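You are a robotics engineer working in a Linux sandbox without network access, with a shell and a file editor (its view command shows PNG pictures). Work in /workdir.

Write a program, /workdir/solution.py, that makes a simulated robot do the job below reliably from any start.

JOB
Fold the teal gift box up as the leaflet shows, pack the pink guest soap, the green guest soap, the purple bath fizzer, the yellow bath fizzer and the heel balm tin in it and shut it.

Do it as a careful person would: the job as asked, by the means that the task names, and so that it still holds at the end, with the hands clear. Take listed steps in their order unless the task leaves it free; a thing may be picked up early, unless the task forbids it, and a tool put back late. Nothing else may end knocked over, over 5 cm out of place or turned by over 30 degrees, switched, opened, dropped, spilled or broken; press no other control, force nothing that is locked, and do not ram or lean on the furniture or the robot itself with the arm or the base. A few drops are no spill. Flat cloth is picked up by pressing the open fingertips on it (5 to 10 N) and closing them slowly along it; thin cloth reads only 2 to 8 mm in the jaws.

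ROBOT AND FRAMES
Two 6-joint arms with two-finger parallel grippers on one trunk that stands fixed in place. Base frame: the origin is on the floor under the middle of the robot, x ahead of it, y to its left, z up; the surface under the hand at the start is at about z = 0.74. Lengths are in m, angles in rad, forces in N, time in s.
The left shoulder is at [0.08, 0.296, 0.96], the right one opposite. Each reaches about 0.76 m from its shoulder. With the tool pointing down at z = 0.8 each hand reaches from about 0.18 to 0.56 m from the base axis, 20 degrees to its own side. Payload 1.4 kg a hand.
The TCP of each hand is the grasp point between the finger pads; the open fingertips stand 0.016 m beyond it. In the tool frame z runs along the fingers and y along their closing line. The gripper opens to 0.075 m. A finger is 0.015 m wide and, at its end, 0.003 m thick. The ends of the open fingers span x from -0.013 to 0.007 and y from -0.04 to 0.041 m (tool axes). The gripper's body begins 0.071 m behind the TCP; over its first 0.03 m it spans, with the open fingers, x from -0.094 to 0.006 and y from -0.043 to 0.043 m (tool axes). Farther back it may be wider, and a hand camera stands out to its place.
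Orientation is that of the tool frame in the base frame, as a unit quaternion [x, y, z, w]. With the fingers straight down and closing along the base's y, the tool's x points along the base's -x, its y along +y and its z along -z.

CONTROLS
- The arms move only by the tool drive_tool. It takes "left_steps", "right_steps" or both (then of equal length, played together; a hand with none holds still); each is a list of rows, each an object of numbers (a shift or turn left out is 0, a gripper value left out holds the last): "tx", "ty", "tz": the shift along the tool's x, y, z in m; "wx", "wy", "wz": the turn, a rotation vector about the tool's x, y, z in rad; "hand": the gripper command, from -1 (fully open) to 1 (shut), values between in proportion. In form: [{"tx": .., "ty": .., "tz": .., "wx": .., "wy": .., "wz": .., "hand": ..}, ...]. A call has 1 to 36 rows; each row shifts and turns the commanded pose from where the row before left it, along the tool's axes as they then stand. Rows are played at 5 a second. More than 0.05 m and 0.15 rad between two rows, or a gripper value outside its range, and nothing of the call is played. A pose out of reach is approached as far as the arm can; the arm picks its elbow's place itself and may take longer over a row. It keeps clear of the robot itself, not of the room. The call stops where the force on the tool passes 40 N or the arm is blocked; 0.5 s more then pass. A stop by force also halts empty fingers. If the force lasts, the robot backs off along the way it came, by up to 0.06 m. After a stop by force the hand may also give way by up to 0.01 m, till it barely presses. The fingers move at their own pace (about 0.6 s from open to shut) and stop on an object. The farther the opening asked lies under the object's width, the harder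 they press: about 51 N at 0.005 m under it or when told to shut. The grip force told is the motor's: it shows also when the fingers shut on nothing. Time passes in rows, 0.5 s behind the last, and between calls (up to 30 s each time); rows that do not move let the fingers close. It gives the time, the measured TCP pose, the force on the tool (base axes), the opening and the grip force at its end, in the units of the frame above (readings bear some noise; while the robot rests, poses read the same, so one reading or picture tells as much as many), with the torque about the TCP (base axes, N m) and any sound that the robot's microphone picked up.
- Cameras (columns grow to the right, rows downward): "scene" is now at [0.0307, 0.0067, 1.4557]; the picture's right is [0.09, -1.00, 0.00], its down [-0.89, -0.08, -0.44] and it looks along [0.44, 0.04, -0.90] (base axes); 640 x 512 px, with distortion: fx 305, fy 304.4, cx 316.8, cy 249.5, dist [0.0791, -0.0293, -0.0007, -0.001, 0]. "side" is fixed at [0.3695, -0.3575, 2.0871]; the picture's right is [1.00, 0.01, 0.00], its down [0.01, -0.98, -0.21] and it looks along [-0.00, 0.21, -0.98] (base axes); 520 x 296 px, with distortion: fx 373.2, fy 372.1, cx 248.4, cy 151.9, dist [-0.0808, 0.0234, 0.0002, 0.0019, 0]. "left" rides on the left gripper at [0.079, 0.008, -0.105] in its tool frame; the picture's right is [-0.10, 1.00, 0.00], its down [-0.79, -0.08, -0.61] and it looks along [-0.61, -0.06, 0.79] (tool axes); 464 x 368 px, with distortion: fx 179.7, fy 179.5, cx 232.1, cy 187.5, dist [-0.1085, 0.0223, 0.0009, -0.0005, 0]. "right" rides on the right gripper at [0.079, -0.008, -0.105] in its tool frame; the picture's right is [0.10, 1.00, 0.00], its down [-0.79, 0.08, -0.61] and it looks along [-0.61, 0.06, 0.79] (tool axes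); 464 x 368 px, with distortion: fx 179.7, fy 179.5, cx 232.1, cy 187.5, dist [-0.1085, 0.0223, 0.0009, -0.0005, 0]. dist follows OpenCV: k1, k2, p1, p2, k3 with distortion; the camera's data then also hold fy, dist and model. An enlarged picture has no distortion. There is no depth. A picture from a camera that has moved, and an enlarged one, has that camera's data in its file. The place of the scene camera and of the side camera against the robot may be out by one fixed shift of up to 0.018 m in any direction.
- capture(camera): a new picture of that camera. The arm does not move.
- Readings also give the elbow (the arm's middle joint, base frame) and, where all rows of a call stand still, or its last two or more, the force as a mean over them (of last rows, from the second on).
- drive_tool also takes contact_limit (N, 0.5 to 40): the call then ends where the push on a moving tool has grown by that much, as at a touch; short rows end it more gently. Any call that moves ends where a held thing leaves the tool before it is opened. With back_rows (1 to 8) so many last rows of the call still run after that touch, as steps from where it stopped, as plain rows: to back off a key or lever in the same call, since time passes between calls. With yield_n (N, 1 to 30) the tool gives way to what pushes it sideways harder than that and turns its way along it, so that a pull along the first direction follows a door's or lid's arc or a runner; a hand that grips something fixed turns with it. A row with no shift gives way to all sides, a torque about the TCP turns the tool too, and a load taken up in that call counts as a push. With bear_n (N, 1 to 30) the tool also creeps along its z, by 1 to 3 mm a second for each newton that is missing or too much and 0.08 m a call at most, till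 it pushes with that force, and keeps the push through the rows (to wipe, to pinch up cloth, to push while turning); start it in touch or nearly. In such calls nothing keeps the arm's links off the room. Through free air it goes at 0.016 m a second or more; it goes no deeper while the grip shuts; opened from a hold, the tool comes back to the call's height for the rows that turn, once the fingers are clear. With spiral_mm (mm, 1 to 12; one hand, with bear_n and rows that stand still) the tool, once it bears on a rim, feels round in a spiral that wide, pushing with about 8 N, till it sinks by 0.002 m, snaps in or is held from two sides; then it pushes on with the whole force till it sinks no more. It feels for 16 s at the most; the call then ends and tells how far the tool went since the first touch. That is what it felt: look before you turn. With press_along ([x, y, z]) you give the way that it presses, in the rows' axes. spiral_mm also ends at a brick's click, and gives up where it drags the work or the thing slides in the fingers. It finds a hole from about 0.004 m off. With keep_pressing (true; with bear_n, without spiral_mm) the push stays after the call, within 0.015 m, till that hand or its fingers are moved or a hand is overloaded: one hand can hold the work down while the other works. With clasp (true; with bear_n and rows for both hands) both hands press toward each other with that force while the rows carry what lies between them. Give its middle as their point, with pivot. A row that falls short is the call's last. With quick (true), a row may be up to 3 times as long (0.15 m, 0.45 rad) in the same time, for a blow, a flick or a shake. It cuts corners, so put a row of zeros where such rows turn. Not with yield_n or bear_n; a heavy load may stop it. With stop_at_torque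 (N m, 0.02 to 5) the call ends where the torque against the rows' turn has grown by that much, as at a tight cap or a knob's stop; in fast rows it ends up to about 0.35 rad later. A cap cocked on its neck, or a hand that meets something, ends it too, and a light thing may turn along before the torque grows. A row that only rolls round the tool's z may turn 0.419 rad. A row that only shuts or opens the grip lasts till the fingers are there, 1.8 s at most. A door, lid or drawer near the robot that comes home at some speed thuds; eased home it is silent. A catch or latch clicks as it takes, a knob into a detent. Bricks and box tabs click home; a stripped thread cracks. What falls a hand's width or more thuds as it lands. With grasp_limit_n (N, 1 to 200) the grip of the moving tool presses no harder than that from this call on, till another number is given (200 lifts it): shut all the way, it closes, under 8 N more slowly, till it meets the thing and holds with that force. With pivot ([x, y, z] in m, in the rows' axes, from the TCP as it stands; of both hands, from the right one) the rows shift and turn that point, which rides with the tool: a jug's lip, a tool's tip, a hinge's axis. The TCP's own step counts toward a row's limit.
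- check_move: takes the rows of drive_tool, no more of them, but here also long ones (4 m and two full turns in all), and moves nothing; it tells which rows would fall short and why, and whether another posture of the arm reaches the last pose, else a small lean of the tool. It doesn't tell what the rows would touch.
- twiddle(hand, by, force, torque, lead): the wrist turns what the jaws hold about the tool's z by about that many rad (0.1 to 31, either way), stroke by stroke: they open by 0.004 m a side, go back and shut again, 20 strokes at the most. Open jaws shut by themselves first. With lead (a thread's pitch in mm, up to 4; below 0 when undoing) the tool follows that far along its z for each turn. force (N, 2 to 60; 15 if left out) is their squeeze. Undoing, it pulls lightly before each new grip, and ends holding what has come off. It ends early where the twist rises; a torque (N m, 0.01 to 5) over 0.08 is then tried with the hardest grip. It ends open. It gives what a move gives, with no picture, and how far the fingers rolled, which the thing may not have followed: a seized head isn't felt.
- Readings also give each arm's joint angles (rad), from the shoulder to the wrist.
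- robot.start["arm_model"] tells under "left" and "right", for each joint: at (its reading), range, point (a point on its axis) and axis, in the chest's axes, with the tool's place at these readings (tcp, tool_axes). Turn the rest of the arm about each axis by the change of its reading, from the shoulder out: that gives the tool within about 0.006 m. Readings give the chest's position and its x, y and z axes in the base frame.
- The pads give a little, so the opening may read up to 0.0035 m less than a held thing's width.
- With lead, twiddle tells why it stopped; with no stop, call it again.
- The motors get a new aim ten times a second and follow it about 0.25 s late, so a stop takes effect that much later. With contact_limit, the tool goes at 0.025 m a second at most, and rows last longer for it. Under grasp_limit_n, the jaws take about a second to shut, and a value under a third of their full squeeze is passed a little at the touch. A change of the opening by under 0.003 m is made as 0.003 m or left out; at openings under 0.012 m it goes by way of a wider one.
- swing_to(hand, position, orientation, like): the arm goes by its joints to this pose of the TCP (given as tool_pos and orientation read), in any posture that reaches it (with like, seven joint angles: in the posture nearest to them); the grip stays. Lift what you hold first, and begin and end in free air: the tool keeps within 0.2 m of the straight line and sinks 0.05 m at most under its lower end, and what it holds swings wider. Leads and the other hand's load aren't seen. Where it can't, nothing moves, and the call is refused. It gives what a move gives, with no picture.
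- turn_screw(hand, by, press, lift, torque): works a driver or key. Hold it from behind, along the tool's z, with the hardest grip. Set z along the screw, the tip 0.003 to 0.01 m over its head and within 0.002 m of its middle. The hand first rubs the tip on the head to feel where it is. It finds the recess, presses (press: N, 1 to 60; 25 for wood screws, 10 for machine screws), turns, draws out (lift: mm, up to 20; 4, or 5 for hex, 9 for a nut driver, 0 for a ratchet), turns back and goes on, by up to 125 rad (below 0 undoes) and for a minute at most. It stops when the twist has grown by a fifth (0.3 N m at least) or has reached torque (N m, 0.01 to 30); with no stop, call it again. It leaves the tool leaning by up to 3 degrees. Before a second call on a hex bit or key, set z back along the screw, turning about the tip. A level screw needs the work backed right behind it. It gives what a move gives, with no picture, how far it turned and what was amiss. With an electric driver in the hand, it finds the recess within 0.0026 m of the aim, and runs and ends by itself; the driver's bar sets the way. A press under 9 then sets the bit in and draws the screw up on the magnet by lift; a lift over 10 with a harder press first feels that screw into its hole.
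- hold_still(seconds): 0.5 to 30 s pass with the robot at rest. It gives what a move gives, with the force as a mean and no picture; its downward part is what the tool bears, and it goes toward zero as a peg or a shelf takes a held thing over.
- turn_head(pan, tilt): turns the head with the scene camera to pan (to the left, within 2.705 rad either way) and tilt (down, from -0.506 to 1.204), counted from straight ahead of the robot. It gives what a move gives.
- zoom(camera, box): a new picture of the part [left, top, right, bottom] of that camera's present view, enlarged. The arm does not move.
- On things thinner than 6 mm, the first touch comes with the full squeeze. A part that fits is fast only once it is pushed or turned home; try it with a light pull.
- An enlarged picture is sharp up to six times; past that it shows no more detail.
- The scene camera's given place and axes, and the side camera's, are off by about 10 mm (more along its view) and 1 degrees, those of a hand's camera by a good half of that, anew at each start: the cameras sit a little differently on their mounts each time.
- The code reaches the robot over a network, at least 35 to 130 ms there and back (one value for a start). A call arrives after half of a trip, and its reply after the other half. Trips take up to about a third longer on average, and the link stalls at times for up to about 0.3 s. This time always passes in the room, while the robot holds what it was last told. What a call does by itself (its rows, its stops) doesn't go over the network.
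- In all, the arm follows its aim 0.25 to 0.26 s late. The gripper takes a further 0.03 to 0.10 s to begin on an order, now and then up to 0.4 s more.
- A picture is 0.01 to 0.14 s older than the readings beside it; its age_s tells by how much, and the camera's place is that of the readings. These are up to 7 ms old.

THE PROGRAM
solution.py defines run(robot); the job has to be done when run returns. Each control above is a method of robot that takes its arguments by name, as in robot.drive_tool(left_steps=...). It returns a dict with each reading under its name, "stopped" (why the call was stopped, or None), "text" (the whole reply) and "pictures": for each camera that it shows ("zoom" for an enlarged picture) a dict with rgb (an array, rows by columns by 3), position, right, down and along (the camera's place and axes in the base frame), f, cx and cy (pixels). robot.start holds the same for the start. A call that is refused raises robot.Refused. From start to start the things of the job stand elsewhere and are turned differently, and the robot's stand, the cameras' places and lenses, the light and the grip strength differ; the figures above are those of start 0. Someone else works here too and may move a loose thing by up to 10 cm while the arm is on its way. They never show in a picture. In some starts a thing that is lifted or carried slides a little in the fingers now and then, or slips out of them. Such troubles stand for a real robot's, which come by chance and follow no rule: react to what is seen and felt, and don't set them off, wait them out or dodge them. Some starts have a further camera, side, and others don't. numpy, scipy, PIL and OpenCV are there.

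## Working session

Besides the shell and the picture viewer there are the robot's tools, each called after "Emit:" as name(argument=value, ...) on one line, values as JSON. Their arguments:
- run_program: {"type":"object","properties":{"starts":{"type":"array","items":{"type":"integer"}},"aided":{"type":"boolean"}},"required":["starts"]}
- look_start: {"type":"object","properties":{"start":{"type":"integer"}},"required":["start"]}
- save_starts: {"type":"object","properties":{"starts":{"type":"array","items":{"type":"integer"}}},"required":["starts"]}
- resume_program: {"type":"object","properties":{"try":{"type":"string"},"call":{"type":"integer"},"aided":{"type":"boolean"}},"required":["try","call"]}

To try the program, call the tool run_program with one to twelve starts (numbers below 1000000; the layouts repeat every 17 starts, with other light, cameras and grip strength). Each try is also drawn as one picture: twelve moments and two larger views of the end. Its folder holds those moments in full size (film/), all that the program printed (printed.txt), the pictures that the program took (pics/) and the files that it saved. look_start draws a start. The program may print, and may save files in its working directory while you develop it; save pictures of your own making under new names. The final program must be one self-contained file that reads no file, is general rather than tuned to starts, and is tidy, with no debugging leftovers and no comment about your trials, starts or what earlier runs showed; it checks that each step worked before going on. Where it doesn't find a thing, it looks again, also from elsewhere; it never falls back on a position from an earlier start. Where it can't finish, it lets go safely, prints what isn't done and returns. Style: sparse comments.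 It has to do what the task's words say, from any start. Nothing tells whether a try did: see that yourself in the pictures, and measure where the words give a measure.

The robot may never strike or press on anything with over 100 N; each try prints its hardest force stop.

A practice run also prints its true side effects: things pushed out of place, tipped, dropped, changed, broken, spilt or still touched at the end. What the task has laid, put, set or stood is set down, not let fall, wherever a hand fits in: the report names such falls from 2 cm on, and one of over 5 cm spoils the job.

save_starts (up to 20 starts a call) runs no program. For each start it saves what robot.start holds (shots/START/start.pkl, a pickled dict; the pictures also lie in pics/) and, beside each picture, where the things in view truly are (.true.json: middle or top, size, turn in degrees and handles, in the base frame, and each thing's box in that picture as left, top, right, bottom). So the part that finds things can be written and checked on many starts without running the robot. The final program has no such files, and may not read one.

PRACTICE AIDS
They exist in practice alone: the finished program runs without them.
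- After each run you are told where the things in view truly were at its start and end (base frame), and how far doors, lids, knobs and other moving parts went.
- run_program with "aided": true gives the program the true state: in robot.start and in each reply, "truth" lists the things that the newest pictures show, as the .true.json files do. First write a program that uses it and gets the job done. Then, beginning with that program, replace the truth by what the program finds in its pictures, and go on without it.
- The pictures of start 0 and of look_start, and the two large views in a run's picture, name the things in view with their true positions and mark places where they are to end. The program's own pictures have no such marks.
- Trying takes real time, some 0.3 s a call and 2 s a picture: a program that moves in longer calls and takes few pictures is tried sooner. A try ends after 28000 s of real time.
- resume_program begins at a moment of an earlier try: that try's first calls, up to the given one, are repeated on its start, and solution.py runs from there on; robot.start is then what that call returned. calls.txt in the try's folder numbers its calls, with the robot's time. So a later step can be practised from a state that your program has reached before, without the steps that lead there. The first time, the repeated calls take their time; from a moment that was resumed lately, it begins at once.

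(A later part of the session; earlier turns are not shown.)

```bash
cd /workdir; cat src/40_box.py src/50_things.py
```

```text
def both(half):
    return half + [(-x, y) for x, y in half[::-1]]


def blank():
    """The panels as they lie flat, in mm: name -> (parent, point of the crease, way across it, outline)."""
    panels = {
        'base': (None, None, None, both([(91.5, -81.6), (91.5, 81.6)])),
        'front': ('base', (0, 81.6), (0, 1), both([(93, 81.6), (93, 132.4)])),
        'top': ('front', (0, 132.4), (0, 1), both([(89, 132.4), (89, 139.4)])),
        'inner': ('top', (0, 139.4), (0, 1),
                  both([(89, 139.4), (86, 190.1), (68, 190.1), (66, 193.1), (33, 193.1), (31, 190.1)])),
        'back': ('base', (0, -81.6), (0, -1), both([(93, -81.6), (93, -132.5)])),
        'lid': ('back', (0, -132.5), (0, -1), both([(87.3, -132.5), (87.3, -285.5)])),
        'flap': ('lid', (0, -285.5), (0, -1), both([(83, -285.5), (70.7, -331)]))}
    for s, end in ((1, 'far'), (-1, 'near')):
        def flip(points, t=1):
            return [(s * x, t * y) for x, y in points]
        panels[end + ' side'] = 'base', (s * 91.5, 0), (s, 0), flip([(91.5, 80), (142.9, 80), (142.9, -80), (91.5, -80)])
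        panels[end + ' wing'] = 'lid', (s * 87.3, -225), (s, 0), flip(
            [(87.3, -139.5), (104, -147.5), (117, -163), (130.2, -188), (130.2, -265), (87.3, -281)])
        for t, place in ((1, ' front ear'), (-1, ' back ear')):
            panels[end + place] = end + ' side', (s * 117, t * 78.4), (0, t), flip(
                [(93.8, 78.4), (93.8, 138.9), (130.8, 138.9), (141, 119), (141, 78.4)], t)
    return panels


PANELS = blank()


def fold(angles):
    """Where each panel is in the box's frame at these crease angles (degrees): name -> (turn, shift)."""
    frames = {'base': (np.eye(3), np.array([0, 0, 1.5]))}
    for name, (parent, point, way, _) in PANELS.items():
        if parent:
            R, t = frames[parent]
            Q, o = about([way[1], -way[0], 0], angles.get(name, 0)), np.array([*point, 0])
            frames[name] = R @ Q, t + R @ (o - Q @ o)
    return frames


def edges():
    """Every edge of every panel: its panel, its ends, the way out across it, and whether it is cut or creased."""
    for name, (*_, outline) in PANELS.items():
        creases = [(o, way) for n, (parent, o, way, _) in PANELS.items() if parent and name in (n, parent)]
        ring = np.array(outline, float)
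        sense = np.sign(cv2.contourArea(ring.astype(np.float32), True))
        for a, b in zip(ring, np.roll(ring, -1, 0)):
            cut = all(abs((a - o) @ way) + abs((b - o) @ way) > 4 for o, way in creases)
            yield name, np.r_[a, 0], np.r_[b, 0], sense * unit([b[1] - a[1], a[0] - b[0], 0]), cut


def faces():
    """Every face of the card: its panel, corners and normal, whether it is teal, and who wins a tie in depth."""
    for name, (*_, outline) in PANELS.items():
        for s in (1, -1):
            yield name, np.array([(x, y, 1.5 * s) for x, y in outline]), s * EZ, True, 1
    for name, a, b, out, cut in edges():
        yield name, np.array([a, b, b, a]) + np.outer([-1.5, -1.5, 1.5, 1.5], EZ), out, not cut, 0.998
    for s in (1, -1):
        slot = [(s * x, y, 1.5) for x, y in ((33.3, 73.4), (67.4, 73.4), (67.4, 77.6), (33.3, 77.6))]
        yield 'base', np.array(slot), EZ, False, 1.001


def flat_rim():
    """Points along the outer edge of the flat blank's upper face, and the way out at each."""
    rings = [np.float32(panel[3]) for panel in PANELS.values()]
    for _, a, b, out, _ in edges():
        length = np.linalg.norm(b - a)
        for s in np.arange(3, length - 2.9, 4):
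            p = a + (b - a) * s / length
            if all(cv2.pointPolygonTest(ring, tuple((p + 4 * out)[:2]), False) < 0 for ring in rings):
                yield p + 3 * EZ, out


FACES = list(faces())
RIM, RIM_OUT = map(np.array, zip(*flat_rim()))


def fit_camera(view, frame):
    """Shifts the view till it sees the flat blank's edge where that lies; gives the shift's covariance, or None."""
    points, outside = frame.world(RIM), frame.world(RIM + RIM_OUT)
    onward = frame.world(RIM + 0.1 * np.cross(RIM_OUT, EZ))
    contrast, hue, first = view.rgb[..., 2] - view.rgb[..., 0], blueness(view.rgb), view.moved

    def find_edge(reach):
        uv, seen = view.project(points)
        across = (view.project(onward)[0] - uv)[:, ::-1] * (1, -1)
        across *= (np.sign(((view.project(outside)[0] - uv) * across).sum(1))
                   / (np.linalg.norm(across, axis=1) + 1e-12))[:, None]
        s = np.arange(-reach - 3, reach + 3.01, 0.5)
        lines = uv[:, None] + s[:, None] * across[:, None]
        level, tint = sample(contrast, lines), sample(hue, lines)
        step = level[:, 4:-8] - level[:, 8:-4]
        clean = step * ((tint[:, :-12] > 0.12) & (tint[:, 12:] < -0.08))
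        i, k = np.arange(len(uv)), np.clip(clean.argmax(1), 1, step.shape[1] - 2)
        a, b, c = step[i, k - 1], step[i, k], step[i, k + 1]
        peak = s[k + 6] + 0.5 * np.clip(0.5 * (a - c) / np.minimum(a - 2 * b + c, -1e-6), -1, 1)
        keep = seen & (clean[i, k] > 15)
        return points[keep], (uv + peak[:, None] * across)[keep], across[keep]

    def misses(shift, found, pixels, across, slack):
        view.shift(shift)
        return np.r_[((view.project(found)[0] - pixels) * across).sum(1), (shift - first) * np.repeat([50, 10], 3) * slack]

    for dx, dy in ((0, 0), (1, 0), (-1, 0), (0, 1), (0, -1), (1, 1), (1, -1), (-1, 1), (-1, -1)):
        view.shift(first + np.r_[0.03 * dx, 0.03 * dy, np.zeros(4)])
        for reach in (40, 25, 18, 12, 8, 5, 3, 3):
            fit = least_squares(misses, view.moved, args=(*find_edge(reach), reach / 6), loss='cauchy',
                                f_scale=max(0.4, reach / 6), x_scale=0.01)
            view.shift(fit.x)
        if np.sum(abs(fit.fun[:-6]) < 1) > max(40, 0.8 * len(find_edge(15)[0])):
            return 0.5 * np.linalg.inv(fit.jac.T @ fit.jac)
    view.shift(first)
    return None


def render(view, frame, angles):
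    """Which pixels of an enlarged picture the box would make teal; its cut edges are not."""
    B, o = view.R.T @ frame.R, view.R.T @ (frame.world([0, 0, 0]) - view.p) * 1000
    placed = {name: (B @ R, B @ t + o) for name, (R, t) in fold(angles).items()}
    h, w = view.rgb.shape[:2]
    nearness, teal = np.zeros((2, h, w), np.float32)
    us, vs = np.float32((np.arange(w) - view.cx) / view.f), np.float32((np.arange(h) - view.cy) / view.f)
    for name, corners, normal, printed, rank in FACES:
        R, t = placed[name]
        P, n = corners @ R.T + t, R @ normal
        if n @ P[0] > -1:
            continue
        uv = P[:, :2] / P[:, 2:] * view.f + (view.cx, view.cy)
        (u0, v0), (u1, v1) = np.maximum(uv.min(0), 0).astype(int), np.minimum(uv.max(0) + 2, (w, h)).astype(int)
        if u1 <= u0 or v1 <= v0:
            continue
        mask = np.zeros((v1 - v0, u1 - u0), np.uint8)
        cv2.fillPoly(mask, [np.rint((uv - (u0, v0)) * 16).astype(np.int32)], 1, shift=4)
        a, b, c = np.float32(n / (n @ P[0]) * rank)
        own, others = (a * us[u0:u1] + (b * vs[v0:v1] + c)[:, None]) * mask, nearness[v0:v1, u0:u1]
        teal[v0:v1, u0:u1][own > others] = printed
        np.maximum(others, own, out=others)
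    return teal


class BoxFit:
    """Fits the box's place and the angles of its loose creases to an enlarged picture.

    Pixels that are neither teal nor wood, as those of the arms, count neither for nor against the box; nor do decoys."""

    def __init__(self, view, frame, angles, loose, decoys=0):
        self.view, self.first, self.fixed, self.loose = view, frame, angles, list(loose)
        self.teal = np.clip((blueness(view.rgb) + 0.13) / 0.22, 0, 1)
        foreign = opened(~is_teal(view.rgb) & ~is_wood(view.rgb), 5)
        self.known = 1 - np.float32(cv2.dilate(foreign | decoys, np.ones((7, 7), np.uint8)))
        self.x = np.array([0.0] * 3 + [angles.get(name, 0) for name in self.loose])
        self.lever = np.array([1, 1, 2.6] + [3 if name in ('back', 'lid') else 0.7 for name in self.loose])
        self.low, self.high = np.array([(-np.inf, np.inf)] * 3 + list(loose.values())).T
        self.doubt = {}

    def state(self, x=None):
        x = self.x if x is None else x
        return self.first.moved(*x[:3]), {**self.fixed, **dict(zip(self.loose, x[3:]))}

    def residual(self, x, blur):
        wrong = (render(self.view, *self.state(x)) - self.teal) * self.known
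        small = cv2.resize(wrong, None, fx=1 / blur, fy=1 / blur, interpolation=cv2.INTER_AREA)
        return cv2.GaussianBlur(small, (0, 0), 1).ravel()

    def cost(self, x, blur=2):
        return np.square(self.residual(x, blur)).sum()

    def scan(self, names, step):
        """Tries creases all through their ranges; of angles that look alike, the expected ones win."""
        axes = [3 + self.loose.index(name) for name in names]
        grids = [np.linspace(self.low[i], self.high[i], int((self.high[i] - self.low[i]) * self.lever[i] / step) + 2) for i in axes]
        angles = np.reshape(np.meshgrid(*grids), (len(axes), -1)).T
        trials = np.tile(self.x, (len(angles) + 1, 1))
        trials[1:, axes] = angles
        self.x = min(trials, key=lambda x: self.cost(x) + 0.1 * abs(x - trials[0]).sum())

    def refine(self, blur, count=None):
        pixel = 1000 * np.linalg.norm(self.first.world([0, 0, 0]) - self.view.p) / self.view.f
        steps = np.diag(0.7 * blur * pixel / self.lever)[:count]
        for _ in range(8):
            J = np.array([self.residual(self.x + d, blur) - self.residual(self.x - d, blur) for d in steps]) / 2
            spread = np.linalg.inv(J @ J.T + 0.02 * np.eye(len(steps)))
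            change = np.clip(spread @ (J @ self.residual(self.x, blur)), -4, 4)
            change *= min((0, 0.5, 1, 2, 4), key=lambda k: self.cost(self.x - k * change @ steps, blur))
            self.x = np.clip(self.x - change @ steps, self.low, self.high)
            if abs(change).max() < 0.4:
                break
        self.doubt = dict(zip(['x', 'y', 'yaw'] + self.loose, np.sqrt(np.diag(spread)) @ steps))

    def misfit(self):
        """The share of the box's picture that the fit gets plainly wrong, leaving out where the treats come to lie."""
        frame, angles = self.state()
        drawn = render(self.view, frame, angles)
        near = cv2.dilate(drawn, np.ones((21, 21), np.uint8))
        cv2.fillConvexPoly(near, np.int32(self.view.project(frame.world(np.c_[oblong((165, 140)), [15] * 4]))[0]), 0)
        wrong = cv2.erode(np.uint8(abs(drawn - self.teal) * self.known * near > 0.7), np.ones((4, 4), np.uint8))
        return wrong.sum() / ((drawn * self.known).sum() + 1)


TRAY = np.array([250.0, 170.0])


class Treat(NamedTuple):
    """Something to pack: its size, its colour (hue, leeway, least saturation), its place in the box, and how far
    the hand leans to reach there."""
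    name: str
    width: float
    length: float
    colour: tuple
    place: tuple
    lean: float


TREATS = (Treat('heel balm tin', 42, 42, None, (50, -26), 25),
          Treat('purple bath fizzer', 40, 40, (265, 25, 0.18), (0, -36), 18),
          Treat('yellow bath fizzer', 40, 40, (52, 10, 0.5), (-50, -26), 15),
          Treat('green guest soap', 36, 54, (90, 28, 0.18), (36, 29), 20),
          Treat('pink guest soap', 36, 54, (342, 24, 0.14), (-36, 29), 15))


class TopView:
    """A picture laid out on a level plane over the table: rows go along x, columns along y."""

    def __init__(self, view, pitch, height=0, low=(100, -750), high=(800, 550)):
        self.pitch, self.low = pitch, np.array(low, float)
        x, y = np.meshgrid(*(np.arange(a, b, pitch) for a, b in zip(low, high)), indexing='ij')
        self.points = np.dstack([x, y])
        uv, seen = view.project(ROOM.world(np.c_[x.ravel(), y.ravel(), np.full(x.size, height)]))
        uv[~seen] = -9
        self.rgb = cv2.remap(view.rgb, np.float32(uv).reshape(*x.shape, 2), None, cv2.INTER_LINEAR)

    def stencil(self, outlines, yaw, radius):
        n = int(radius / self.pitch)
        mask = np.zeros((2 * n + 1, 2 * n + 1), np.float32)
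        for outline in outlines:
            cells = np.asarray(outline) @ about(EZ, yaw)[:2, :2].T / self.pitch + n
            cv2.fillPoly(mask, [np.rint(cells[:, ::-1] * 16).astype(np.int32)], 1, shift=4)
        return mask

    def best_place(self, evidence, stencil, yaws, allowed=True):
        """The frame at which the stencil covers most of the evidence, and how much that is."""
        found = []
        for yaw in yaws:
            score = cv2.filter2D(np.float32(evidence), -1, stencil(yaw), borderType=cv2.BORDER_CONSTANT) * allowed
            found.append((Frame(*self.points.reshape(-1, 2)[score.argmax()], yaw), score.max()))
        return max(found, key=lambda f: f[1])


def oblong(size):
    return np.array([(1, 1), (1, -1), (-1, -1), (-1, 1)]) * size / 2


def spot_box(view, angles):
    top = TopView(view, 4)
    outlines = [(np.array(PANELS[name][3]) @ R.T[:2] + t)[:, :2] for name, (R, t) in fold(angles).items()]
    frame, score = top.best_place(1.0 * is_teal(top.rgb) - is_wood(top.rgb),
                                  lambda yaw: top.stencil(outlines, yaw, 350), range(-60, 61, 3))
    return frame if score > 0.6 * top.stencil(outlines, 0, 350).sum() else None


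def find_tin(view, low, high, least):
    """The tin's lid is a pale label with dark print, in a darker ring."""
    top = TopView(view, 1, 21, low, high)
    light = np.log(top.rgb.min(2) + 8)
    x, y = np.mgrid[-22:23, -22:23]
    radius, sector = np.hypot(x, y), np.degrees(np.arctan2(y, x)) % 360 // 45

    def mean(inner, outer, part=True):
        kernel = np.float32((radius >= inner) & (radius <= outer) & part)
        return cv2.filter2D(light, -1, kernel / kernel.sum())

    label = np.array([mean(13.5, 16.5, sector == k) for k in range(8)])
    ring = np.array([mean(18, 20.5, sector == k) for k in range(8)])
    score = np.minimum(label - ring, 0.5).mean(0) - label.std(0) + 2 * np.minimum(label.mean(0) - mean(0, 10), 0.08)
    cell = np.unravel_index(score.argmax(), score.shape)
    return Frame(*top.points[cell]) if score[cell] > least else None


def find_treat(view, treat, near, reach):
    """Where the treat lies, if that is within reach of the given place; its bearing is that of its length."""
    if treat.colour is None:
        return find_tin(view, near - reach - 22, near + reach + 22, 0.42 if reach > 30 else 0.25)
    low = near - reach - 35
    top = TopView(view, 1, 13, low, near + reach + 35)
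    hue, saturation, value = cv2.split(cv2.cvtColor(cv2.blur(top.rgb, (3, 3)) / 255, cv2.COLOR_RGB2HSV))
    wanted, leeway, least = treat.colour
    tinted, found = (abs((hue - wanted + 180) % 360 - 180) < leeway) & (value > 0.15), []
    for fade in (1, 0.8, 0.6, 0.45):
        mask = opened(tinted & (saturation > least * np.where(value > 0.9, fade, 1)), 5)
        for contour in cv2.findContours(mask, cv2.RETR_EXTERNAL, cv2.CHAIN_APPROX_NONE)[0]:
            middle, size, yaw = cv2.minAreaRect(np.float32(contour[:, 0, ::-1] + top.low))
            excess = np.sort(size) - (treat.width, treat.length)
            solid = cv2.contourArea(contour) > 0.9 * cv2.contourArea(cv2.convexHull(contour))
            if solid and excess.min() > -6 and excess.max() < 20:
                yaw = (yaw + 90 * (size[1] > size[0]) + 90) % 180 - 90
                found.append((value[int(middle[0] - low[0]), int(middle[1] - low[1])] + fade / 2, *middle, yaw))
    return Frame(*max(found)[1:]) if found else None


def find_tray(view, near):
    top = TopView(view, 2, 6, near - 240, near + 240)
    pale = np.where(is_wood(top.rgb) | is_teal(top.rgb), -1, 1) * top.rgb.any(2)

    def stencil(yaw):
        return 2 * top.stencil([oblong(TRAY)], yaw, 180) - top.stencil([oblong(TRAY + 30)], yaw, 180)

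    allowed = np.linalg.norm(top.points - near, axis=2) < 130
    frame, _ = top.best_place(pale, stencil, range(-88, 90, 4), allowed)
    frame, score = top.best_place(pale, stencil, frame.yaw + np.arange(-2, 2.1, 0.5), allowed)
    return frame if score > 0.8 * abs(stencil(0)).sum() else None


class FreeTable(TopView):
    """Where the table is bare but for the box and the tray, and where other teal things are, as on the leaflet."""

    def __init__(self, view, box, tray):
        super().__init__(view, 4)
        smooth = cv2.blur(self.rgb, (3, 3))
        covered = np.zeros(smooth.shape[:2], np.uint8)
        for frame, outline in [(box, panel[3]) for panel in PANELS.values()] + [(tray, oblong(TRAY))]:
            corners = ROOM.local(frame.world(np.c_[outline, np.zeros(len(outline))]))
            cells = [np.int32(self.cell(corner)[::-1]) for corner in corners]
            cv2.fillPoly(covered, [np.array(cells)], 1)
            cv2.polylines(covered, [np.array(cells)], True, 1, 7)
        self.blocked = opened(~(is_wood(smooth) & (blueness(smooth) < -0.17)) & (covered == 0), 4)
        self.room = self.pitch * cv2.distanceTransform(1 - self.blocked, cv2.DIST_L2, 5)
        self.teal = cv2.dilate(np.uint8((blueness(self.rgb) > 0.1) & (covered == 0)), np.ones((5, 5), np.uint8)) & self.blocked

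    def decoys(self, view):
        corners = ROOM.world(np.c_[oblong(200) + (400, 0), np.zeros(4)])
        cells = (1000 * corners[:, :2] - self.low)[:, ::-1] / self.pitch
        warp = cv2.getPerspectiveTransform(np.float32(cells), np.float32(view.project(corners)[0]))
        return cv2.warpPerspective(self.teal, warp, view.rgb.shape[1::-1])

    def cell(self, point):
        cell = np.rint((np.array(point[:2]) - self.low) / self.pitch).astype(int)
        return tuple(np.clip(cell, 0, np.array(self.rgb.shape[:2]) - 1))

    def place_for_tray(self, tray, least_y):
        """A place for the tray at least so far left, with room for the hand at its left rim, and easy to reach."""
        stencil = self.stencil([oblong(TRAY + (20, 70)) + (0, 25)], tray.yaw, 210)
        overlap = cv2.filter2D(np.float32(self.blocked), -1, stencil)
        cost = overlap + np.linalg.norm(self.points - (min(tray.at[0], 470), least_y), axis=2)
        cost[self.points[..., 1] < least_y] = np.inf
        return Frame(*self.points.reshape(-1, 2)[cost.argmin()], tray.yaw)
```

```bash
cd /workdir; cat src/60_rig.py src/70_bench.py
```

```text
class At(NamedTuple):
    """A waypoint: the point between the fingertips, the hand's turn, the opening (None keeps it), the force to
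    push with, and how far along the closing line that force acts."""
    point: np.ndarray
    turn: np.ndarray
    jaws: float = None
    push: np.ndarray = (0, 0, 0)
    finger: float = 0

    def shifted(self, by):
        return self._replace(point=np.add(self.point, by))

    def backed(self, distance):
        return self.shifted(-distance * self.turn[:, 2])


PARKED = {'left': At((300, 350, 200), tool(), 30), 'right': At((300, -580, 190), tool(camera=135), 30)}


class Rig:
    """The robot: both arms, driven through waypoints, and its cameras."""

    def __init__(self, robot):
        self.robot, self.reply = robot, robot.start
        self.arms = {hand: Arm(hand, robot.start) for hand in HANDS}
        self.goals = {hand: At(arm.tip, arm.pose[1], 1000 * arm.width) for hand, arm in self.arms.items()}
        self.adrift = set()
        self.clicks = 0
        self.scene, self.scene_shift = None, np.zeros(6)
        self.balance = {camera: np.ones(3) for camera in HANDS + ('scene',)}

    def call(self, control, **arguments):
        reply = getattr(self.robot, control)(**arguments)
        self.clicks += str(reply.get('heard')).count('click')
        if 'left_tool_pos' in reply:
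            self.reply = reply
            for arm in self.arms.values():
                arm.update(reply)
        return reply

    def wait(self, seconds):
        self.call('hold_still', seconds=seconds)

    def opening(self, hand):
        return 1000 * self.arms[hand].width

    def overview(self):
        self.scene = View(self.call('capture', camera='scene')['pictures']['scene'], self.balance['scene'])
        self.scene.shift(self.scene_shift)
        return self.scene

    def zoom(self, points, margin):
        """An enlarged scene picture of these points and so many mm round them."""
        self.scene.shift(self.scene_shift)
        uv = self.scene.project(np.vstack([points + np.r_[corner, 0] for corner in oblong(margin / 500)]))[0]
        size = np.array(self.scene.rgb.shape[1::-1])
        half = min((np.ptp(uv, axis=0) / size).max(), 1) * size / 2
        middle = np.clip((uv.min(0) + uv.max(0)) / 2, half, size - half)
        reply = self.call('zoom', camera='scene', box=[int(v) for v in np.r_[middle - half, middle + half]])
        view = View(reply['pictures']['zoom'], self.balance['scene'])
        view.shift(self.scene_shift)
        return view

    def hand_view(self, hand):
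        self.wait(0.5)
        view = View(self.call('capture', camera=hand)['pictures'][hand], self.balance[hand])
        self.arms[hand].place_camera(view)
        return view

    def balance_on_box(self, camera, view):
        """Takes a camera's colour cast out, going by the box's teal."""
        teal = view.rgb[is_teal(view.rgb)]
        if len(teal) > 2000:
            teal = np.median(teal, axis=0)
            self.balance[camera] = self.balance[camera] * (0.47, 1, 1) * teal[1] / teal

    def plan(self, hand, frame, way, pace, swing, ease):
        """The commanded pose and opening for each row."""
        arm, rows, q = self.arms[hand], [], self.arms[hand].q
        for at in way:
            old = self.goals[hand]
            new = self.goals[hand] = At(frame.world(at.point), frame.R @ at.turn,
                                        old.jaws if at.jaws is None else at.jaws, frame.R @ at.push, at.finger)
            spin = rotvec(old.turn.T @ new.turn)
            n = max(1, int(np.ceil(max(1000 * np.linalg.norm(new.point - old.point) / pace, np.linalg.norm(spin) / swing,
                                       np.linalg.norm(new.push - old.push) / 3) - 1e-6)))
            for t in np.arange(1, n + 1) / n:
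                point, _, jaws, push, finger = (np.add(a, t * np.subtract(b, a)) for a, b in zip(old, new))
                aim, q = arm.aim_tip(point, old.turn @ turn(t * spin), q, push, finger)
                rows.append((aim, jaws if ease and at.jaws is not None else at.jaws))
        return rows

    def go(self, frame, pace=30, swing=0.145, grip=None, ease=False, **ways):
        """Takes one hand or both through their waypoints, at pace mm and swing rad a row at most. The jaws get
        their new opening at once, or bit by bit with ease, and press with grip newtons at most."""
        plans = {hand: self.plan(hand, frame, way, pace, swing, ease) for hand, way in ways.items()}
        options = {} if grip is None else {'grasp_limit_n': grip}
        n, k, slips = max(map(len, plans.values())), 0, 0
        while k < n:
            rows, reached = {hand + '_steps': [] for hand in plans}, []
            while k < n and len(reached) < 36:
                targets = {hand: plan[min(k, len(plan) - 1)] for hand, plan in plans.items()}
                steps = {hand: self.arms[hand].step_to(aim) for hand, (aim, _) in targets.items()}
                excess = max(1, *(np.linalg.norm(step.reshape(2, 3).T / (0.048, 0.148), axis=0).max()
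                                  for step in steps.values()))
                for hand, (_, jaws) in targets.items():
                    rows[hand + '_steps'].append(self.arms[hand].row(steps[hand] / excess, jaws))
                k += int(excess == 1)
                reached.append(k)
            reply = self.call('drive_tool', **rows, **options)
            trouble = reply['stopped'] or ('hand out of reach' in reply['text'] and 'a pose is out of reach')
            if trouble:
                # A stop resets the command of both hands to about where they are.
                for hand, arm in self.arms.items():
                    plans.setdefault(hand, [(arm.aim, None)])
                    arm.aim = arm.read
                self.adrift = set(HANDS)
                row, slips = re.search(r'row (\d+)', reply['text']), slips + 1
                harmless = 'left the tool' in trouble or re.search(r'at its end.*short by 0\.0[01]', reply['text'])
                if not harmless or not row or slips > 12:
                    for hand, arm in self.arms.items():
                        self.goals[hand] = At(arm.tip, arm.pose[1], self.goals[hand].jaws)
                    raise Snag(trouble)
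                k = min(reached[min(int(row[1]), len(reached)) - 1], n - 1)

    def settle(self, hand):
        """Brings a hand in free air onto its goal, against the friction in its joints."""
        arm = self.arms[hand]
        aim = arm.aim
        if hand in self.adrift:
            try:
                self.call('swing_to', hand=hand, position=aim[0].tolist(),
                          orientation=Rot.from_matrix(aim[1]).as_quat().tolist(),
                          like=list(self.reply[hand + '_joint angles']))
                self.adrift.discard(hand)
            except self.robot.Refused:
                pass
        q = arm.inverse(*aim, arm.q)[0]
        for _ in range(2):
            if np.linalg.norm(arm.tip - self.goals[hand].point) < 0.0015:
                return
            lag = np.clip(q - arm.inverse(*arm.read, arm.q)[0], -0.025, 0.025)
            poses = [arm.forward(q + lag)[:2]] * 4 + [aim]
            self.call('drive_tool', **{hand + '_steps': [arm.row(arm.step_to(pose)) for pose in poses]})

    def servo(self, frame, hand, way, most=14, extra=(0, 0, 0), **options):
        """Like go, but what the hand falls short at one waypoint is made up for by pushing harder at the next."""
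        arm = self.arms[hand]
        for at in way:
            push = np.add(at.push, extra)
            push = push * min(1, most / max(np.linalg.norm(push), 1e-9))
            self.go(frame, **{hand: [at._replace(push=push)]}, **options)
            (p, R), goal, finger = arm.pose, self.goals[hand], at.finger / 1000 * EY
            short = goal.point + goal.turn @ finger - p - R @ (TIP + finger)
            extra = push - at.push + 0.8 * frame.R.T @ np.linalg.solve(arm.compliance(TIP + finger), short)
        return extra

    def travel(self, frame, hand, at, height=90):
        """Up to a height that clears the work, across with the wrist turning through its middle, and down."""
        old = self.goals[hand]
        start, R = frame.local(old.point), frame.R.T @ old.turn
        above = [point + max(height - point[2], 0) * EZ for point in (start, np.array(at.point, float))]
        way = [At(above[0], R), At(above[1], at.turn, at.jaws), at]
        if np.linalg.norm(rotvec(R.T @ at.turn)) > 2:
            way.insert(1, At((above[0] + above[1]) / 2, frame.R.T @ tool(0, 10), at.jaws))
        self.go(frame, grip=200, **{hand: way})

    def parked(self, hand):
        return np.linalg.norm(self.goals[hand].point - ROOM.world(PARKED[hand].point)) < 0.03

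    def park(self, *hands, height=120):
        for hand in hands:
            if not self.parked(hand):
                self.travel(ROOM, hand, PARKED[hand], height)

    def let_go(self, *hands):
        """Stops pushing, opens the jaws a little and draws the fingers straight back."""
        for hand in hands:
            arm = self.arms[hand]
            here = At(ROOM.local(arm.tip), arm.pose[1], min(self.opening(hand) + 16, 75))
            rise = np.clip(170 - here.point[2], 0, 40) * EZ
            try:
                if not self.parked(hand):
                    self.go(ROOM, pace=12, grip=200, **{hand: [here] * 4 + [here.backed(10).shifted(rise / 2), here.backed(25).shifted(rise)]})
            except Snag:
                pass


SIGHTS = {'right': [((370, -250, 130), tool(0, 0, 200)), ((310, -370, 70), tool(0, 25, 250)),
                    ((440, -370, 70), tool(0, 0, 110)), ((420, -180, 70), tool(90, 20, 200)),
                    ((310, -170, 60), tool(0, 30, 270)), ((460, -200, 60), tool(0, 0, 270)),
                    ((380, -70, 70), tool(90, 30, 270)), ((400, -170, 70), tool(180, 10, 150))],
          'left': [((385, -70, 100), tool(-45, 20, 135)), ((310, -50, 70), tool(0, 25, 90)),
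                   ((440, -60, 70), tool(-90, 30, 180)), ((370, -140, 70), tool(-60, 35, 200)),
                   ((395, 20, 70), tool(0, 0, 150)), ((345, -115, 70), tool(-50, 30, 60))]}


class Bench:
    """What is known of the table, and the looking that keeps it up to date."""

    def __init__(self, rig):
        self.rig = rig
        self.box, self.angles, self.loose = None, dict.fromkeys(PANELS, 0.0), {}
        self.tray, self.table, self.spots = None, None, {}
        self.origin = np.zeros(2)
        self.holding = set()

    def find_box(self):
        """Finds the flat blank and, by its known shape, corrects the scene camera's place and colours."""
        rig = self.rig
        rig.park(*HANDS)
        for pan, tilt in ((-0.2, 1.05), (-0.5, 0.95), (0.2, 0.95)):
            rig.call('turn_head', pan=pan, tilt=tilt)
            self.box = spot_box(rig.overview(), self.angles)
            if self.box:
                rig.balance_on_box('scene', rig.scene)
                view = rig.zoom(self.corners(), 50)
                self.fit(view)
                if fit_camera(view, self.box) is not None:
                    rig.scene_shift = view.moved
                    return
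        raise Stuck('the flat teal box is not in sight')

    def calibrate(self, hand):
        """Learns where the hand truly is from what its camera sees of its own fingers and of the flat blank."""
        rig, arm = self.rig, self.rig.arms[hand]
        for _ in range(3):
            box, sightings, tips = self.box, 0, []
            arm.forget()
            for i, (point, R) in enumerate(SIGHTS[hand]):
                rig.travel(ROOM, hand, At(point, R, 75 if i < 3 else 0), 60)
                view = rig.hand_view(hand)
                rig.balance_on_box(hand, view)
                spread = fit_camera(view, box)
                if spread is not None:
                    arm.learn(arm.camera_basis(view), view.moved, spread + np.diag(np.repeat([0.0007, 0.003], 3)) ** 2)
                    sightings += 1
                if i < 3:
                    view = View(rig.call('zoom', camera=hand, box=[140, 115, 324, 235])['pictures']['zoom'])
                    tips += [pair for pair in [fingertips(view)] if pair is not None]
                if i == 2 and tips:
                    arm.learn_seat(view, np.median(tips, axis=0))
            offset = 1000 * arm.offset(arm.q)[0][:2]
            rig.park(hand)
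            self.look()
            if tips and sightings >= 4 and self.box.apart(box) < 3:
                self.origin += offset / len(HANDS)
                return
        raise Stuck(f'the {hand} hand cannot get its bearings on the box')

    def before_robot(self, x, y, yaw):
        """A frame at this place as the arms reckon it."""
        return Frame(*self.origin + (x, y), yaw)

    def corners(self):
        placed = fold(self.angles)
        return self.box.world(np.vstack([corners @ placed[name][0].T + placed[name][1] for name, corners, *_ in FACES]))

    def clearance(self):
        return self.box.local(self.corners())[:, 2].max() + 35

    def compare(self, view):
        return BoxFit(view, self.box, self.angles, self.loose, self.table.decoys(view) if self.table else 0)

    def fit(self, view, creases=(), doubt=np.inf):
        fit = self.compare(view)
        fit.refine(16, 3)
        fit.refine(8, 3)
        if len(creases) > 1:
            fit.scan(creases[:2], 15)
        for blur in (4, 2):
            for name in creases:
                fit.scan([name], 3)
            fit.refine(blur)
        worst = max([4 * fit.doubt['x'], 4 * fit.doubt['y']] + [fit.doubt[name] for name in creases[:1]])
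        if fit.misfit() > 0.02 or worst > doubt:
            return False
        self.box, self.angles = fit.state()
        return True

    def look(self, *ranges):
        """Finds the box anew, searching each crease named in ranges between two angles. Where that fails, the
        hands that hold nothing get out of the way for a wider look."""
        rig, creases = self.rig, [name for name, *_ in ranges]
        self.loose.update({name: bounds for name, *bounds in ranges})
        if self.fit(rig.zoom(self.corners(), 35), creases, 3):
            return
        rig.park(*(hand for hand in HANDS if hand not in self.holding), height=self.clearance())
        if self.fit(rig.zoom(self.corners(), 60), creases):
            return
        for self.box in (self.box, spot_box(rig.overview(), self.angles) or self.box):
            if self.fit(rig.zoom(self.corners(), 100), creases + [name for name in self.loose if name not in creases]):
                return
        raise Stuck('the box cannot be made out')

    def find_treats(self, near, reach):
        self.rig.park('left', height=95)
        view = self.rig.zoom(ROOM.world([np.r_[near, 0]]), reach)
        for treat in TREATS:
            self.spots[treat] = find_treat(view, treat, near, reach) or self.search(treat)

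    def search(self, treat):
        """Looks for a treat all over the table, then down into the box and round it with the left hand."""
        rig = self.rig
        for near in np.array([(x, y) for y in (80, -180, 340, -440) for x in (330, 580)]):
            spot = find_treat(rig.zoom(ROOM.world([np.r_[near, 0]]), 170), treat, near, 140)
            if spot and not self.table.blocked[self.table.cell(spot.at)]:
                return spot
        for near in (self.box.at[:2] + (0, 40), np.array([400, 60]), np.array([400, 220])):
            rig.travel(ROOM, 'left', At(np.r_[near, 130], tool(-30, 20, 150), 75), 130)
            spot = find_treat(rig.hand_view('left'), treat, near, 130)
            rig.park('left')
            if spot:
                return spot
        raise Stuck(f'the {treat.name} is not in sight')

    def find_tray(self, near):
        self.rig.park('left', height=95)
        for shift in ((0, 0), (0, -100), (0, 100), (100, 0), (-100, 0)):
            self.tray = find_tray(self.rig.zoom(ROOM.world([np.r_[near + shift, 0]]), 240), near + shift)
            if self.tray:
                return
        raise Stuck('the tray is not in sight')

    def go(self, **arguments):
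        self.rig.go(self.box, **arguments)

    def approach(self, hand, at, gap=60, height=None):
        """Brings a hand along its fingers to a waypoint in free air, after a glance that the box is still there."""
        rig, hover = self.rig, at.backed(gap)
        rig.park(*set(HANDS) - self.holding - {hand}, height=max(self.clearance(), 95) if hand == 'left' else 95)
        rig.travel(self.box, hand, hover, height or self.clearance())
        if self.compare(rig.zoom(self.corners(), 35)).misfit() > 0.02:
            self.look()
            rig.travel(self.box, hand, hover, height or self.clearance())
        if gap:
            self.go(**{hand: [at.backed(15), at]})
        rig.settle(hand)

    def release(self):
        self.rig.let_go(*sorted(HANDS, key=lambda hand: hand in self.holding))
        self.holding = set()

    def persist(self, trouble, done, attempt, *ranges, tries=4):
        """Repeats an attempt, and a look at what came of it, till the thing is done."""
        for _ in range(tries):
            if done():
                return
            try:
                attempt()
            except Snag:
                self.release()
            self.look(*ranges)
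        if trouble and not done():
            raise Stuck(trouble)
```

```bash
cd /workdir; cat src/75_crease.py; cat src/85_packer.py src/90_run.py
```

```text
class Crease(NamedTuple):
    """A panel that the right hand bends up from the table: a point of its crease, the bearing and length of the
    panel from there, the bearing of the hand's camera, and how far the hand can roll and lean back."""
    name: str
    hinge: tuple
    bearing: float
    length: float
    camera: float
    roll: float = 55
    back: float = -10

    def along(self, angle):
        return np.array([cos(self.bearing) * cos(angle), sin(self.bearing) * cos(angle), sin(angle)])

    def hand(self, roll):
        return tool(self.bearing, roll, self.camera)

    def astride(self, roll, span, jaws, inside, press=0, share=0, pull=0):
        """One finger pressing on the card so far inside the crease, the other a span away with a share of the load."""
        R, across = self.hand(roll), span * self.along(roll)
        foot = np.r_[self.hinge, 4 + 2.5 * sin(max(roll, 0))] - inside * self.along(0)
        return At(foot + across / 2, R, jaws, -press * EZ - pull * self.along(0), (share - 1) * R[:, 1] @ across / 2)

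    def pinch(self, angle, radius, jaws, press=0):
        """The fingers on both faces of the panel."""
        return At(np.r_[self.hinge, 1.5] + radius * self.along(angle), self.hand(angle - 90), jaws, -press * EZ)


FAR_SIDE = Crease('far side', (91.5, -20), 0, 51.4, 270)
NEAR_SIDE = Crease('near side', (-91.5, -40), 180, 51.4, 270, 48, -12)
FAR_WING = Crease('far wing', (87.3, -225), 0, 42.9, 90)
NEAR_WING = Crease('near wing', (-87.3, -225), 180, 42.9, 90, 44, -12)
FLAP = Crease('flap', (-35, -285.5), -90, 45.5, 180)
INNER = Crease('inner', (0, 139.4), 90, 49, 180, 46)


class Creaser(Bench):
    """Bends panels up with one hand. The card springs back by a third or more, so each bend goes well beyond."""

    def fold_up(self, crease, least, wanted=0, furthest=163):
        def stroke():
            angle = self.angles[crease.name]
            if angle < 9:
                self.lift(crease)
            elif angle < 47 + crease.back:
                self.wedge(crease, furthest)
            else:
                self.bend_over(crease, furthest)

        span = crease.name, -3, 108
        self.persist(f'the {crease.name} does not stay up', lambda: self.angles[crease.name] >= least, stroke, span, tries=8)
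        self.persist(None, lambda: self.angles[crease.name] >= wanted, stroke, span, tries=1)

    def most_roll(self, most, waypoint):
        arm = self.rig.arms['right']
        return next((roll for roll in np.arange(most, 20, -2) if arm.reaches(self.box, waypoint(roll))), min(most, 20))

    def lift(self, crease):
        """Grips the flat panel between its edge and the groove of its crease, and rolls the hand."""
        at, wide, held = crease.astride, crease.length + 6, crease.length - 3
        most = self.most_roll(crease.roll, lambda roll: at(roll, held, 0, -3, 20, pull=4))
        self.approach('right', at(-4, wide, wide, 1).backed(12))
        self.go(right=[at(-4, wide, wide, 1)] + [at(-4, wide, wide, 1, 20, 0.7)] * 2, pace=3)
        self.go(right=[at(-4, held + 2, 0, -1, 20, 0.7)] * 4 + [at(-3, held + 1, 0, -2, 20, 0.3, 4)], grip=18)
        self.go(right=[at(roll, held, 0, -3, 20, pull=4) for roll in np.r_[0:18:7j, 23:most:6j, [most] * 6]])
        self.go(right=[at(0.56 * most, held, None, -3, 20), at(0.46 * most, held, wide, -3, 10),
                       at(0.4 * most, held, wide, -3).backed(5), at(0, wide, wide, 0).backed(15),
                       at(0, wide, wide, 0).backed(70)])

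    def wedge(self, crease, furthest):
        """The same for a panel that is part way up: its edge catches on the outer finger's pad."""
        at, wide = crease.astride, crease.length * cos(self.angles[crease.name]) + 14
        self.approach('right', at(0, wide, wide + 4, 6).backed(12))
        self.go(right=[at(0, wide, wide, 6, press) for press in (0, 1.5, 3, 4)], pace=3)
        self.go(right=[at(0, wide - 14, 0, -1, 4)] * 8, grip=10)
        held = min(self.rig.opening('right'), wide)
        caught = np.degrees(np.arccos(min(held / crease.length, 1)))
        held = held if held > 10 else wide - 16
        most = self.most_roll(min(crease.roll, furthest - caught), lambda roll: at(roll, held, 0, 0, 18))
        self.angles[crease.name] = max(self.angles[crease.name], 0.6 * (caught + most - 20))
        self.go(right=[at(0, held, 0, -2, 11)] + [at(roll, held, 0, 0, 18) for roll in np.r_[5:most:9j, [most] * 8]])
        self.go(right=[at(0.62 * most, held, None, 0, 18), at(0.52 * most, held, wide, 0, 9),
                       at(0.42 * most, held, wide, 0).backed(5), at(0, held, wide, 0).backed(15),
                       at(0, held, wide, 0).backed(70)])

    def bend_over(self, crease, furthest):
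        """Pinches the panel near its edge, turns it in as far as the hand can lean, and pries it down the rest."""
        angle, radius = self.angles[crease.name], crease.length - 15
        slant = 15 * abs(cos(angle - crease.back))

        def pry(to, press, roll):
            sunk = 7.5 * sin(to - 90 - roll) * crease.along(180 + roll)
            return crease.pinch(to, radius, 0, press)._replace(turn=crease.hand(roll)).shifted(sunk)

        most = self.most_roll(min(furthest - 90, 45), lambda roll: pry(120 + roll, 21, roll))
        leaning, furthest = 90 + most, min(furthest, 123 + most)
        around = At(crease.pinch(angle, radius, 0).point + slant / 2 * crease.along(crease.back),
                    crease.hand(crease.back), slant + 19)
        self.approach('right', around.backed(20)._replace(turn=crease.hand(-5)), 40)
        self.go(right=[around] * 2, pace=10)
        self.go(right=[around._replace(jaws=0)] + [crease.pinch(90 + crease.back, radius, 0)] * 5, pace=6, grip=22)
        if self.rig.opening('right') < 1:
            self.angles[crease.name] = 0
            raise Snag('the panel is not in the jaws')
        self.go(right=[crease.pinch(to, radius, 0, np.interp(to, (90, 125), (1, 9))) for to in np.r_[90:leaning:7j, leaning]])
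        way_back = []
        if furthest > leaning:
            self.go(right=[pry(*step, most) for step in np.linspace((leaning + 4, 12), (furthest, 21), 4)[[0, 1, 2, 3, 3, 3]]])
            way_back = [pry((leaning + furthest) / 2, 8, most), pry(leaning, 3, most)]
        self.rig.wait(4)
        free = min(98, leaning - 23)
        self.go(right=way_back + [crease.pinch(to, radius, 0) for to in np.linspace(min(leaning, 127), free, 5)]
                + [crease.pinch(free, radius, 30)] * 3 + [crease.pinch(free, radius + 50, 30)])

    def flatten(self, crease):
        """Folds a standing panel right over with the outer finger while the inner one holds the card down."""
        def at(roll, span, press=0, share=0):
            return crease.astride(roll, span, span, crease.length + 4, press, share)

        self.approach('right', crease.astride(0, 75, 75, 25).backed(12))
        self.go(right=[at(8, 75).backed(8)])
        self.rig.settle('right')
        self.go(right=[at(8, 75), at(8, 75, 22)], pace=5)
        for roll, span, share in ((28, 60, 0.1), (35, 45, 0.3), (33, 32, 0.6), (25, 22, 0.8), (12, 17, 0.8), (4, 17, 0.8)):
            self.go(right=[at(roll, span, 22, share)], pace=3, swing=0.08, ease=True)
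        self.rig.wait(4)
        self.go(right=[at(20, 30, 15, 0.6), at(25, 50, 11, 0.3), at(15, 72)], pace=5, ease=True)
        self.go(right=[at(15, 72).backed(80)])

    def carry(self, place):
        """Slides the box to a place by a side wall that is up."""
        def slide():
            walls = [wall for wall in (FAR_SIDE, NEAR_SIDE) if self.angles[wall.name] > 45]
            wall = walls[-int(self.box.at[0] - self.origin[0] > 410)]
            held, free = wall.pinch(85, 25, 0), wall.pinch(85, 25, 30 + max(80 - self.angles[wall.name], 0))
            self.approach('right', free.backed(35), 30)
            self.go(right=[free] + [held] * 6, grip=25)
            self.box = place
            self.go(right=[held] * 2 + [free] * 3 + [free.backed(65)], pace=12, swing=0.06)

        self.persist('the box does not come along', lambda: self.box.apart(place) < 22, slide)


class Packer(Bench):
    """Moves the treats and their tray."""

    def survey(self):
        near = np.array([450, 130])
        view = self.rig.zoom(ROOM.world([np.r_[near, 0]]), 230)
        seen = [spot.at[:2] for treat in TREATS if (spot := find_treat(view, treat, near, 230))]
        self.find_tray(np.median(seen or [near], axis=0))
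        self.tray_home = self.tray
        self.table = FreeTable(self.rig.overview(), self.box, self.tray)
        self.find_treats(self.tray.at[:2], 150)

    def tray_reach(self):
        """How far the tray spreads to either side of its middle."""
        return abs(self.tray.R[1, :2]) @ TRAY / 2

    def make_room(self):
        least = self.origin[1] + self.tray_reach() + 20
        if self.tray.at[1] < least - 12:
            self.slide_tray(self.table.place_for_tray(self.tray, least))

    def put_tray_back(self):
        self.find_tray(self.tray.at[:2])
        if self.tray.apart(self.tray_home) > 30:
            most = self.tray_home.at[1] - self.tray_reach() - 100
            self.persist('the box is in the way of the tray', lambda: self.box.at[1] < most + 8, lambda: self.push_box(most))
            self.slide_tray(self.tray_home)

    def push_box(self, to_y):
        at = At((0, 84, 33), tool(-90, 42, 90), 70)
        self.approach('left', at.shifted(15 * EY), 45)
        self.box = self.box.moved(0, to_y - self.box.at[1])
        self.go(left=[at, at, at.backed(80)], pace=10)

    def slide_tray(self, place):
        """Takes the tray by its left rim, on the line of the move through its middle."""
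        rig = self.rig
        for _ in range(4):
            tray = self.tray
            place = Frame(*place.at[:2], tray.yaw + (place.yaw - tray.yaw + 90) % 180 - 90)
            if tray.apart(place) < 25:
                return
            quarter = round(tray.yaw / 90)
            half_x, half_y = np.roll(TRAY, quarter) / 2
            start, end = tray.moved(0, 0, -90 * quarter), place.moved(0, 0, -90 * quarter)
            dx, dy, _ = start.local(end.world([0, 0, 0]))
            at = At((np.clip(half_y * dx / (dy or 1), 45 - half_x, half_x - 45), half_y - 2, 5), tool(0, 15), 24)
            try:
                rig.travel(start, 'left', at.shifted(25 * EZ))
                rig.settle('left')
                rig.go(start, left=[at] * 2 + [at._replace(jaws=0)] * 6, pace=8, grip=30)
                rig.go(end, left=[at._replace(jaws=0)] * 3 + [at] * 3 + [at.shifted(60 * EZ)], pace=8, swing=0.04)
            except Snag:
                self.release()
            self.find_tray((tray.at + place.at)[:2] / 2)
        raise Stuck('the tray does not come along')

    def astray(self):
        """The treats that are not at their places, those in the box first."""
        off = [treat for treat in TREATS if np.linalg.norm(self.spots[treat].at - self.box.moved(*treat.place).at) > 12]
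        return sorted(off, key=lambda treat: self.wall_distance(self.spots[treat].at) > 0)

    def wall_distance(self, point):
        """How far a point of the table lies outside the box's walls."""
        return (abs(self.box.local(ROOM.world(point))[:2]) - (91.5, 79)).max()

    def pack(self):
        missed = {}
        for _ in range(16):
            self.find_treats((self.box.at + self.tray.at)[:2] / 2, self.box.apart(self.tray.moved(0, 0, self.box.yaw - self.tray.yaw)) / 2 + 100)
            if not self.astray():
                return
            treat = self.astray()[0]
            try:
                self.look()
                lean = self.pick(treat, missed)
                self.put(treat, lean)
            except Snag:
                self.set_down()
        raise Stuck(f'the {treat.name} is not in the box')

    def grasp(self, treat, spot):
        """The grip within reach that leaves the fingers most room, and how far it leans."""
        def room(bearing):
            hand = Frame(*spot.at[:2], bearing)
            fingers = [hand.moved(x, side * (treat.width / 2 + 12)).at for side in (-1, 1) for x in (-5, 12)]
            gaps = [np.linalg.norm(finger - self.spots[other].at) - other.length / 2
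                    for finger in fingers for other in TREATS if other != treat]
            gaps += [abs(self.wall_distance(finger)) - 8 for finger in fingers]
            return min(gaps + [self.table.room[self.table.cell(hand.moved(30, 0).at)] - 45, 12])

        arm, options = self.rig.arms['left'], []
        for bearing in range(-105, 76, 15) if treat.width == treat.length else (spot.yaw - 180, spot.yaw):
            for lean in sorted(range(-10, 40, 4), key=lambda lean: abs(lean - treat.lean - 2)):
                at = At(spot.at + 8.5 * EZ, tool(bearing, lean, bearing + 180), treat.width + 20)
                if arm.reaches(ROOM, at):
                    options.append((0.3 * abs(lean - treat.lean) + 0.03 * abs(bearing + 25) - room(bearing), at, lean))
                    break
        if not options:
            raise Stuck(f'the {treat.name} is out of reach')
        return min(options, key=lambda option: option[0])[1:]

    def pick(self, treat, missed):
        """Where the hand camera does not find the treat, the scene camera has to see it there a second time."""
        rig, spot = self.rig, self.spots[treat]
        rig.travel(ROOM, 'left', self.grasp(treat, spot)[0].shifted(60 * EZ))
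        rig.settle('left')
        seen = find_treat(rig.hand_view('left'), treat, spot.at[:2], 18)
        if not seen and np.linalg.norm(missed.get(treat, ROOM).at - spot.at) > 5:
            missed[treat] = spot
            raise Snag('it is not where it was')
        at, lean = self.grasp(treat, seen or spot)
        rig.go(ROOM, left=[at.shifted(60 * EZ), at.shifted(22 * EZ)])
        rig.settle('left')
        rig.go(ROOM, left=[at] * 2 + [at._replace(jaws=0)] * 7, pace=10, grip=12)
        self.check_hold(treat)
        return lean

    def check_hold(self, treat):
        if abs(self.rig.opening('left') - treat.width) > 8:
            raise Snag('it is not in the hand')

    def put(self, treat, lean):
        """Carries the treat low, lifts it over the front wall and sets it down."""
        rig, bearing = self.rig, -30 * (treat.width == treat.length)
        at = At(np.r_[treat.place, 7.5], tool(bearing, max(lean, treat.lean - 8), bearing + 180), 0)
        start = At(self.box.local(rig.goals['left'].point), self.box.R.T @ rig.goals['left'].turn, 0)
        low = start.shifted(35 * EZ)
        before_wall = low.shifted(-max(low.point[1] - 135, 0) * EY)
        self.go(left=[low, before_wall, before_wall.shifted(35 * EZ), at.shifted(70 * EZ)], pace=20)
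        self.check_hold(treat)
        self.go(left=[at.shifted(28 * EZ)], pace=20)
        rig.settle('left')
        self.check_hold(treat)
        self.go(left=[at.shifted(height * EZ) for height in (18, 10, 4, 1, 0, 0)])
        free = at._replace(jaws=treat.width + 8)
        self.go(left=[free] * 3 + [free.shifted(20 * EZ), free.shifted(80 * EZ)])

    def set_down(self):
        """Lowers whatever the left hand still holds till it rests, and lets go."""
        rig = self.rig
        if rig.opening('left') > 12 and rig.goals['left'].jaws == 0:
            here = ROOM.local(rig.arms['left'].tip)
            try:
                rig.servo(ROOM, 'left', [At(np.r_[here[:2], z], rig.goals['left'].turn) for z in np.arange(here[2], 8, -10)], most=4)
            except Snag:
                pass
        self.release()


class Job(Folder, Packer):
    def get_ready(self):
        self.find_box()
        for hand in HANDS:
            self.calibrate(hand)
        self.survey()

    def steps(self):
        return [('find the box and the treats', self.get_ready),
                ('make room for folding', self.make_room),
                ('fold the sides up', self.fold_sides),
                ('fold the ears in', self.fold_ears),
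                ('raise the front wall and roll the inner wall over', self.fold_front),
                ('press the tabs into their slots', self.seat_tabs),
                ("fold the lid's wings and flap up", self.fold_lid),
                ('raise the back wall', self.raise_back),
                ('pack the treats', self.pack),
                ('shut the lid', self.shut_lid),
                ('put the tray back', self.put_tray_back)]


def run(robot):
    job = Job(Rig(robot))
    steps = job.steps()
    try:
        while steps:
            steps[0][1]()
            steps.pop(0)
        print('The box is folded, packed and shut.')
    except (Snag, Stuck, robot.Refused) as trouble:
        print(f'Stopped: {trouble}. Not done: ' + '; '.join(name for name, _ in steps) + '.')
        job.set_down()
    try:
        job.rig.park(*HANDS)
    except Snag as trouble:
        print(f'The hands are not parked: {trouble}.')
```

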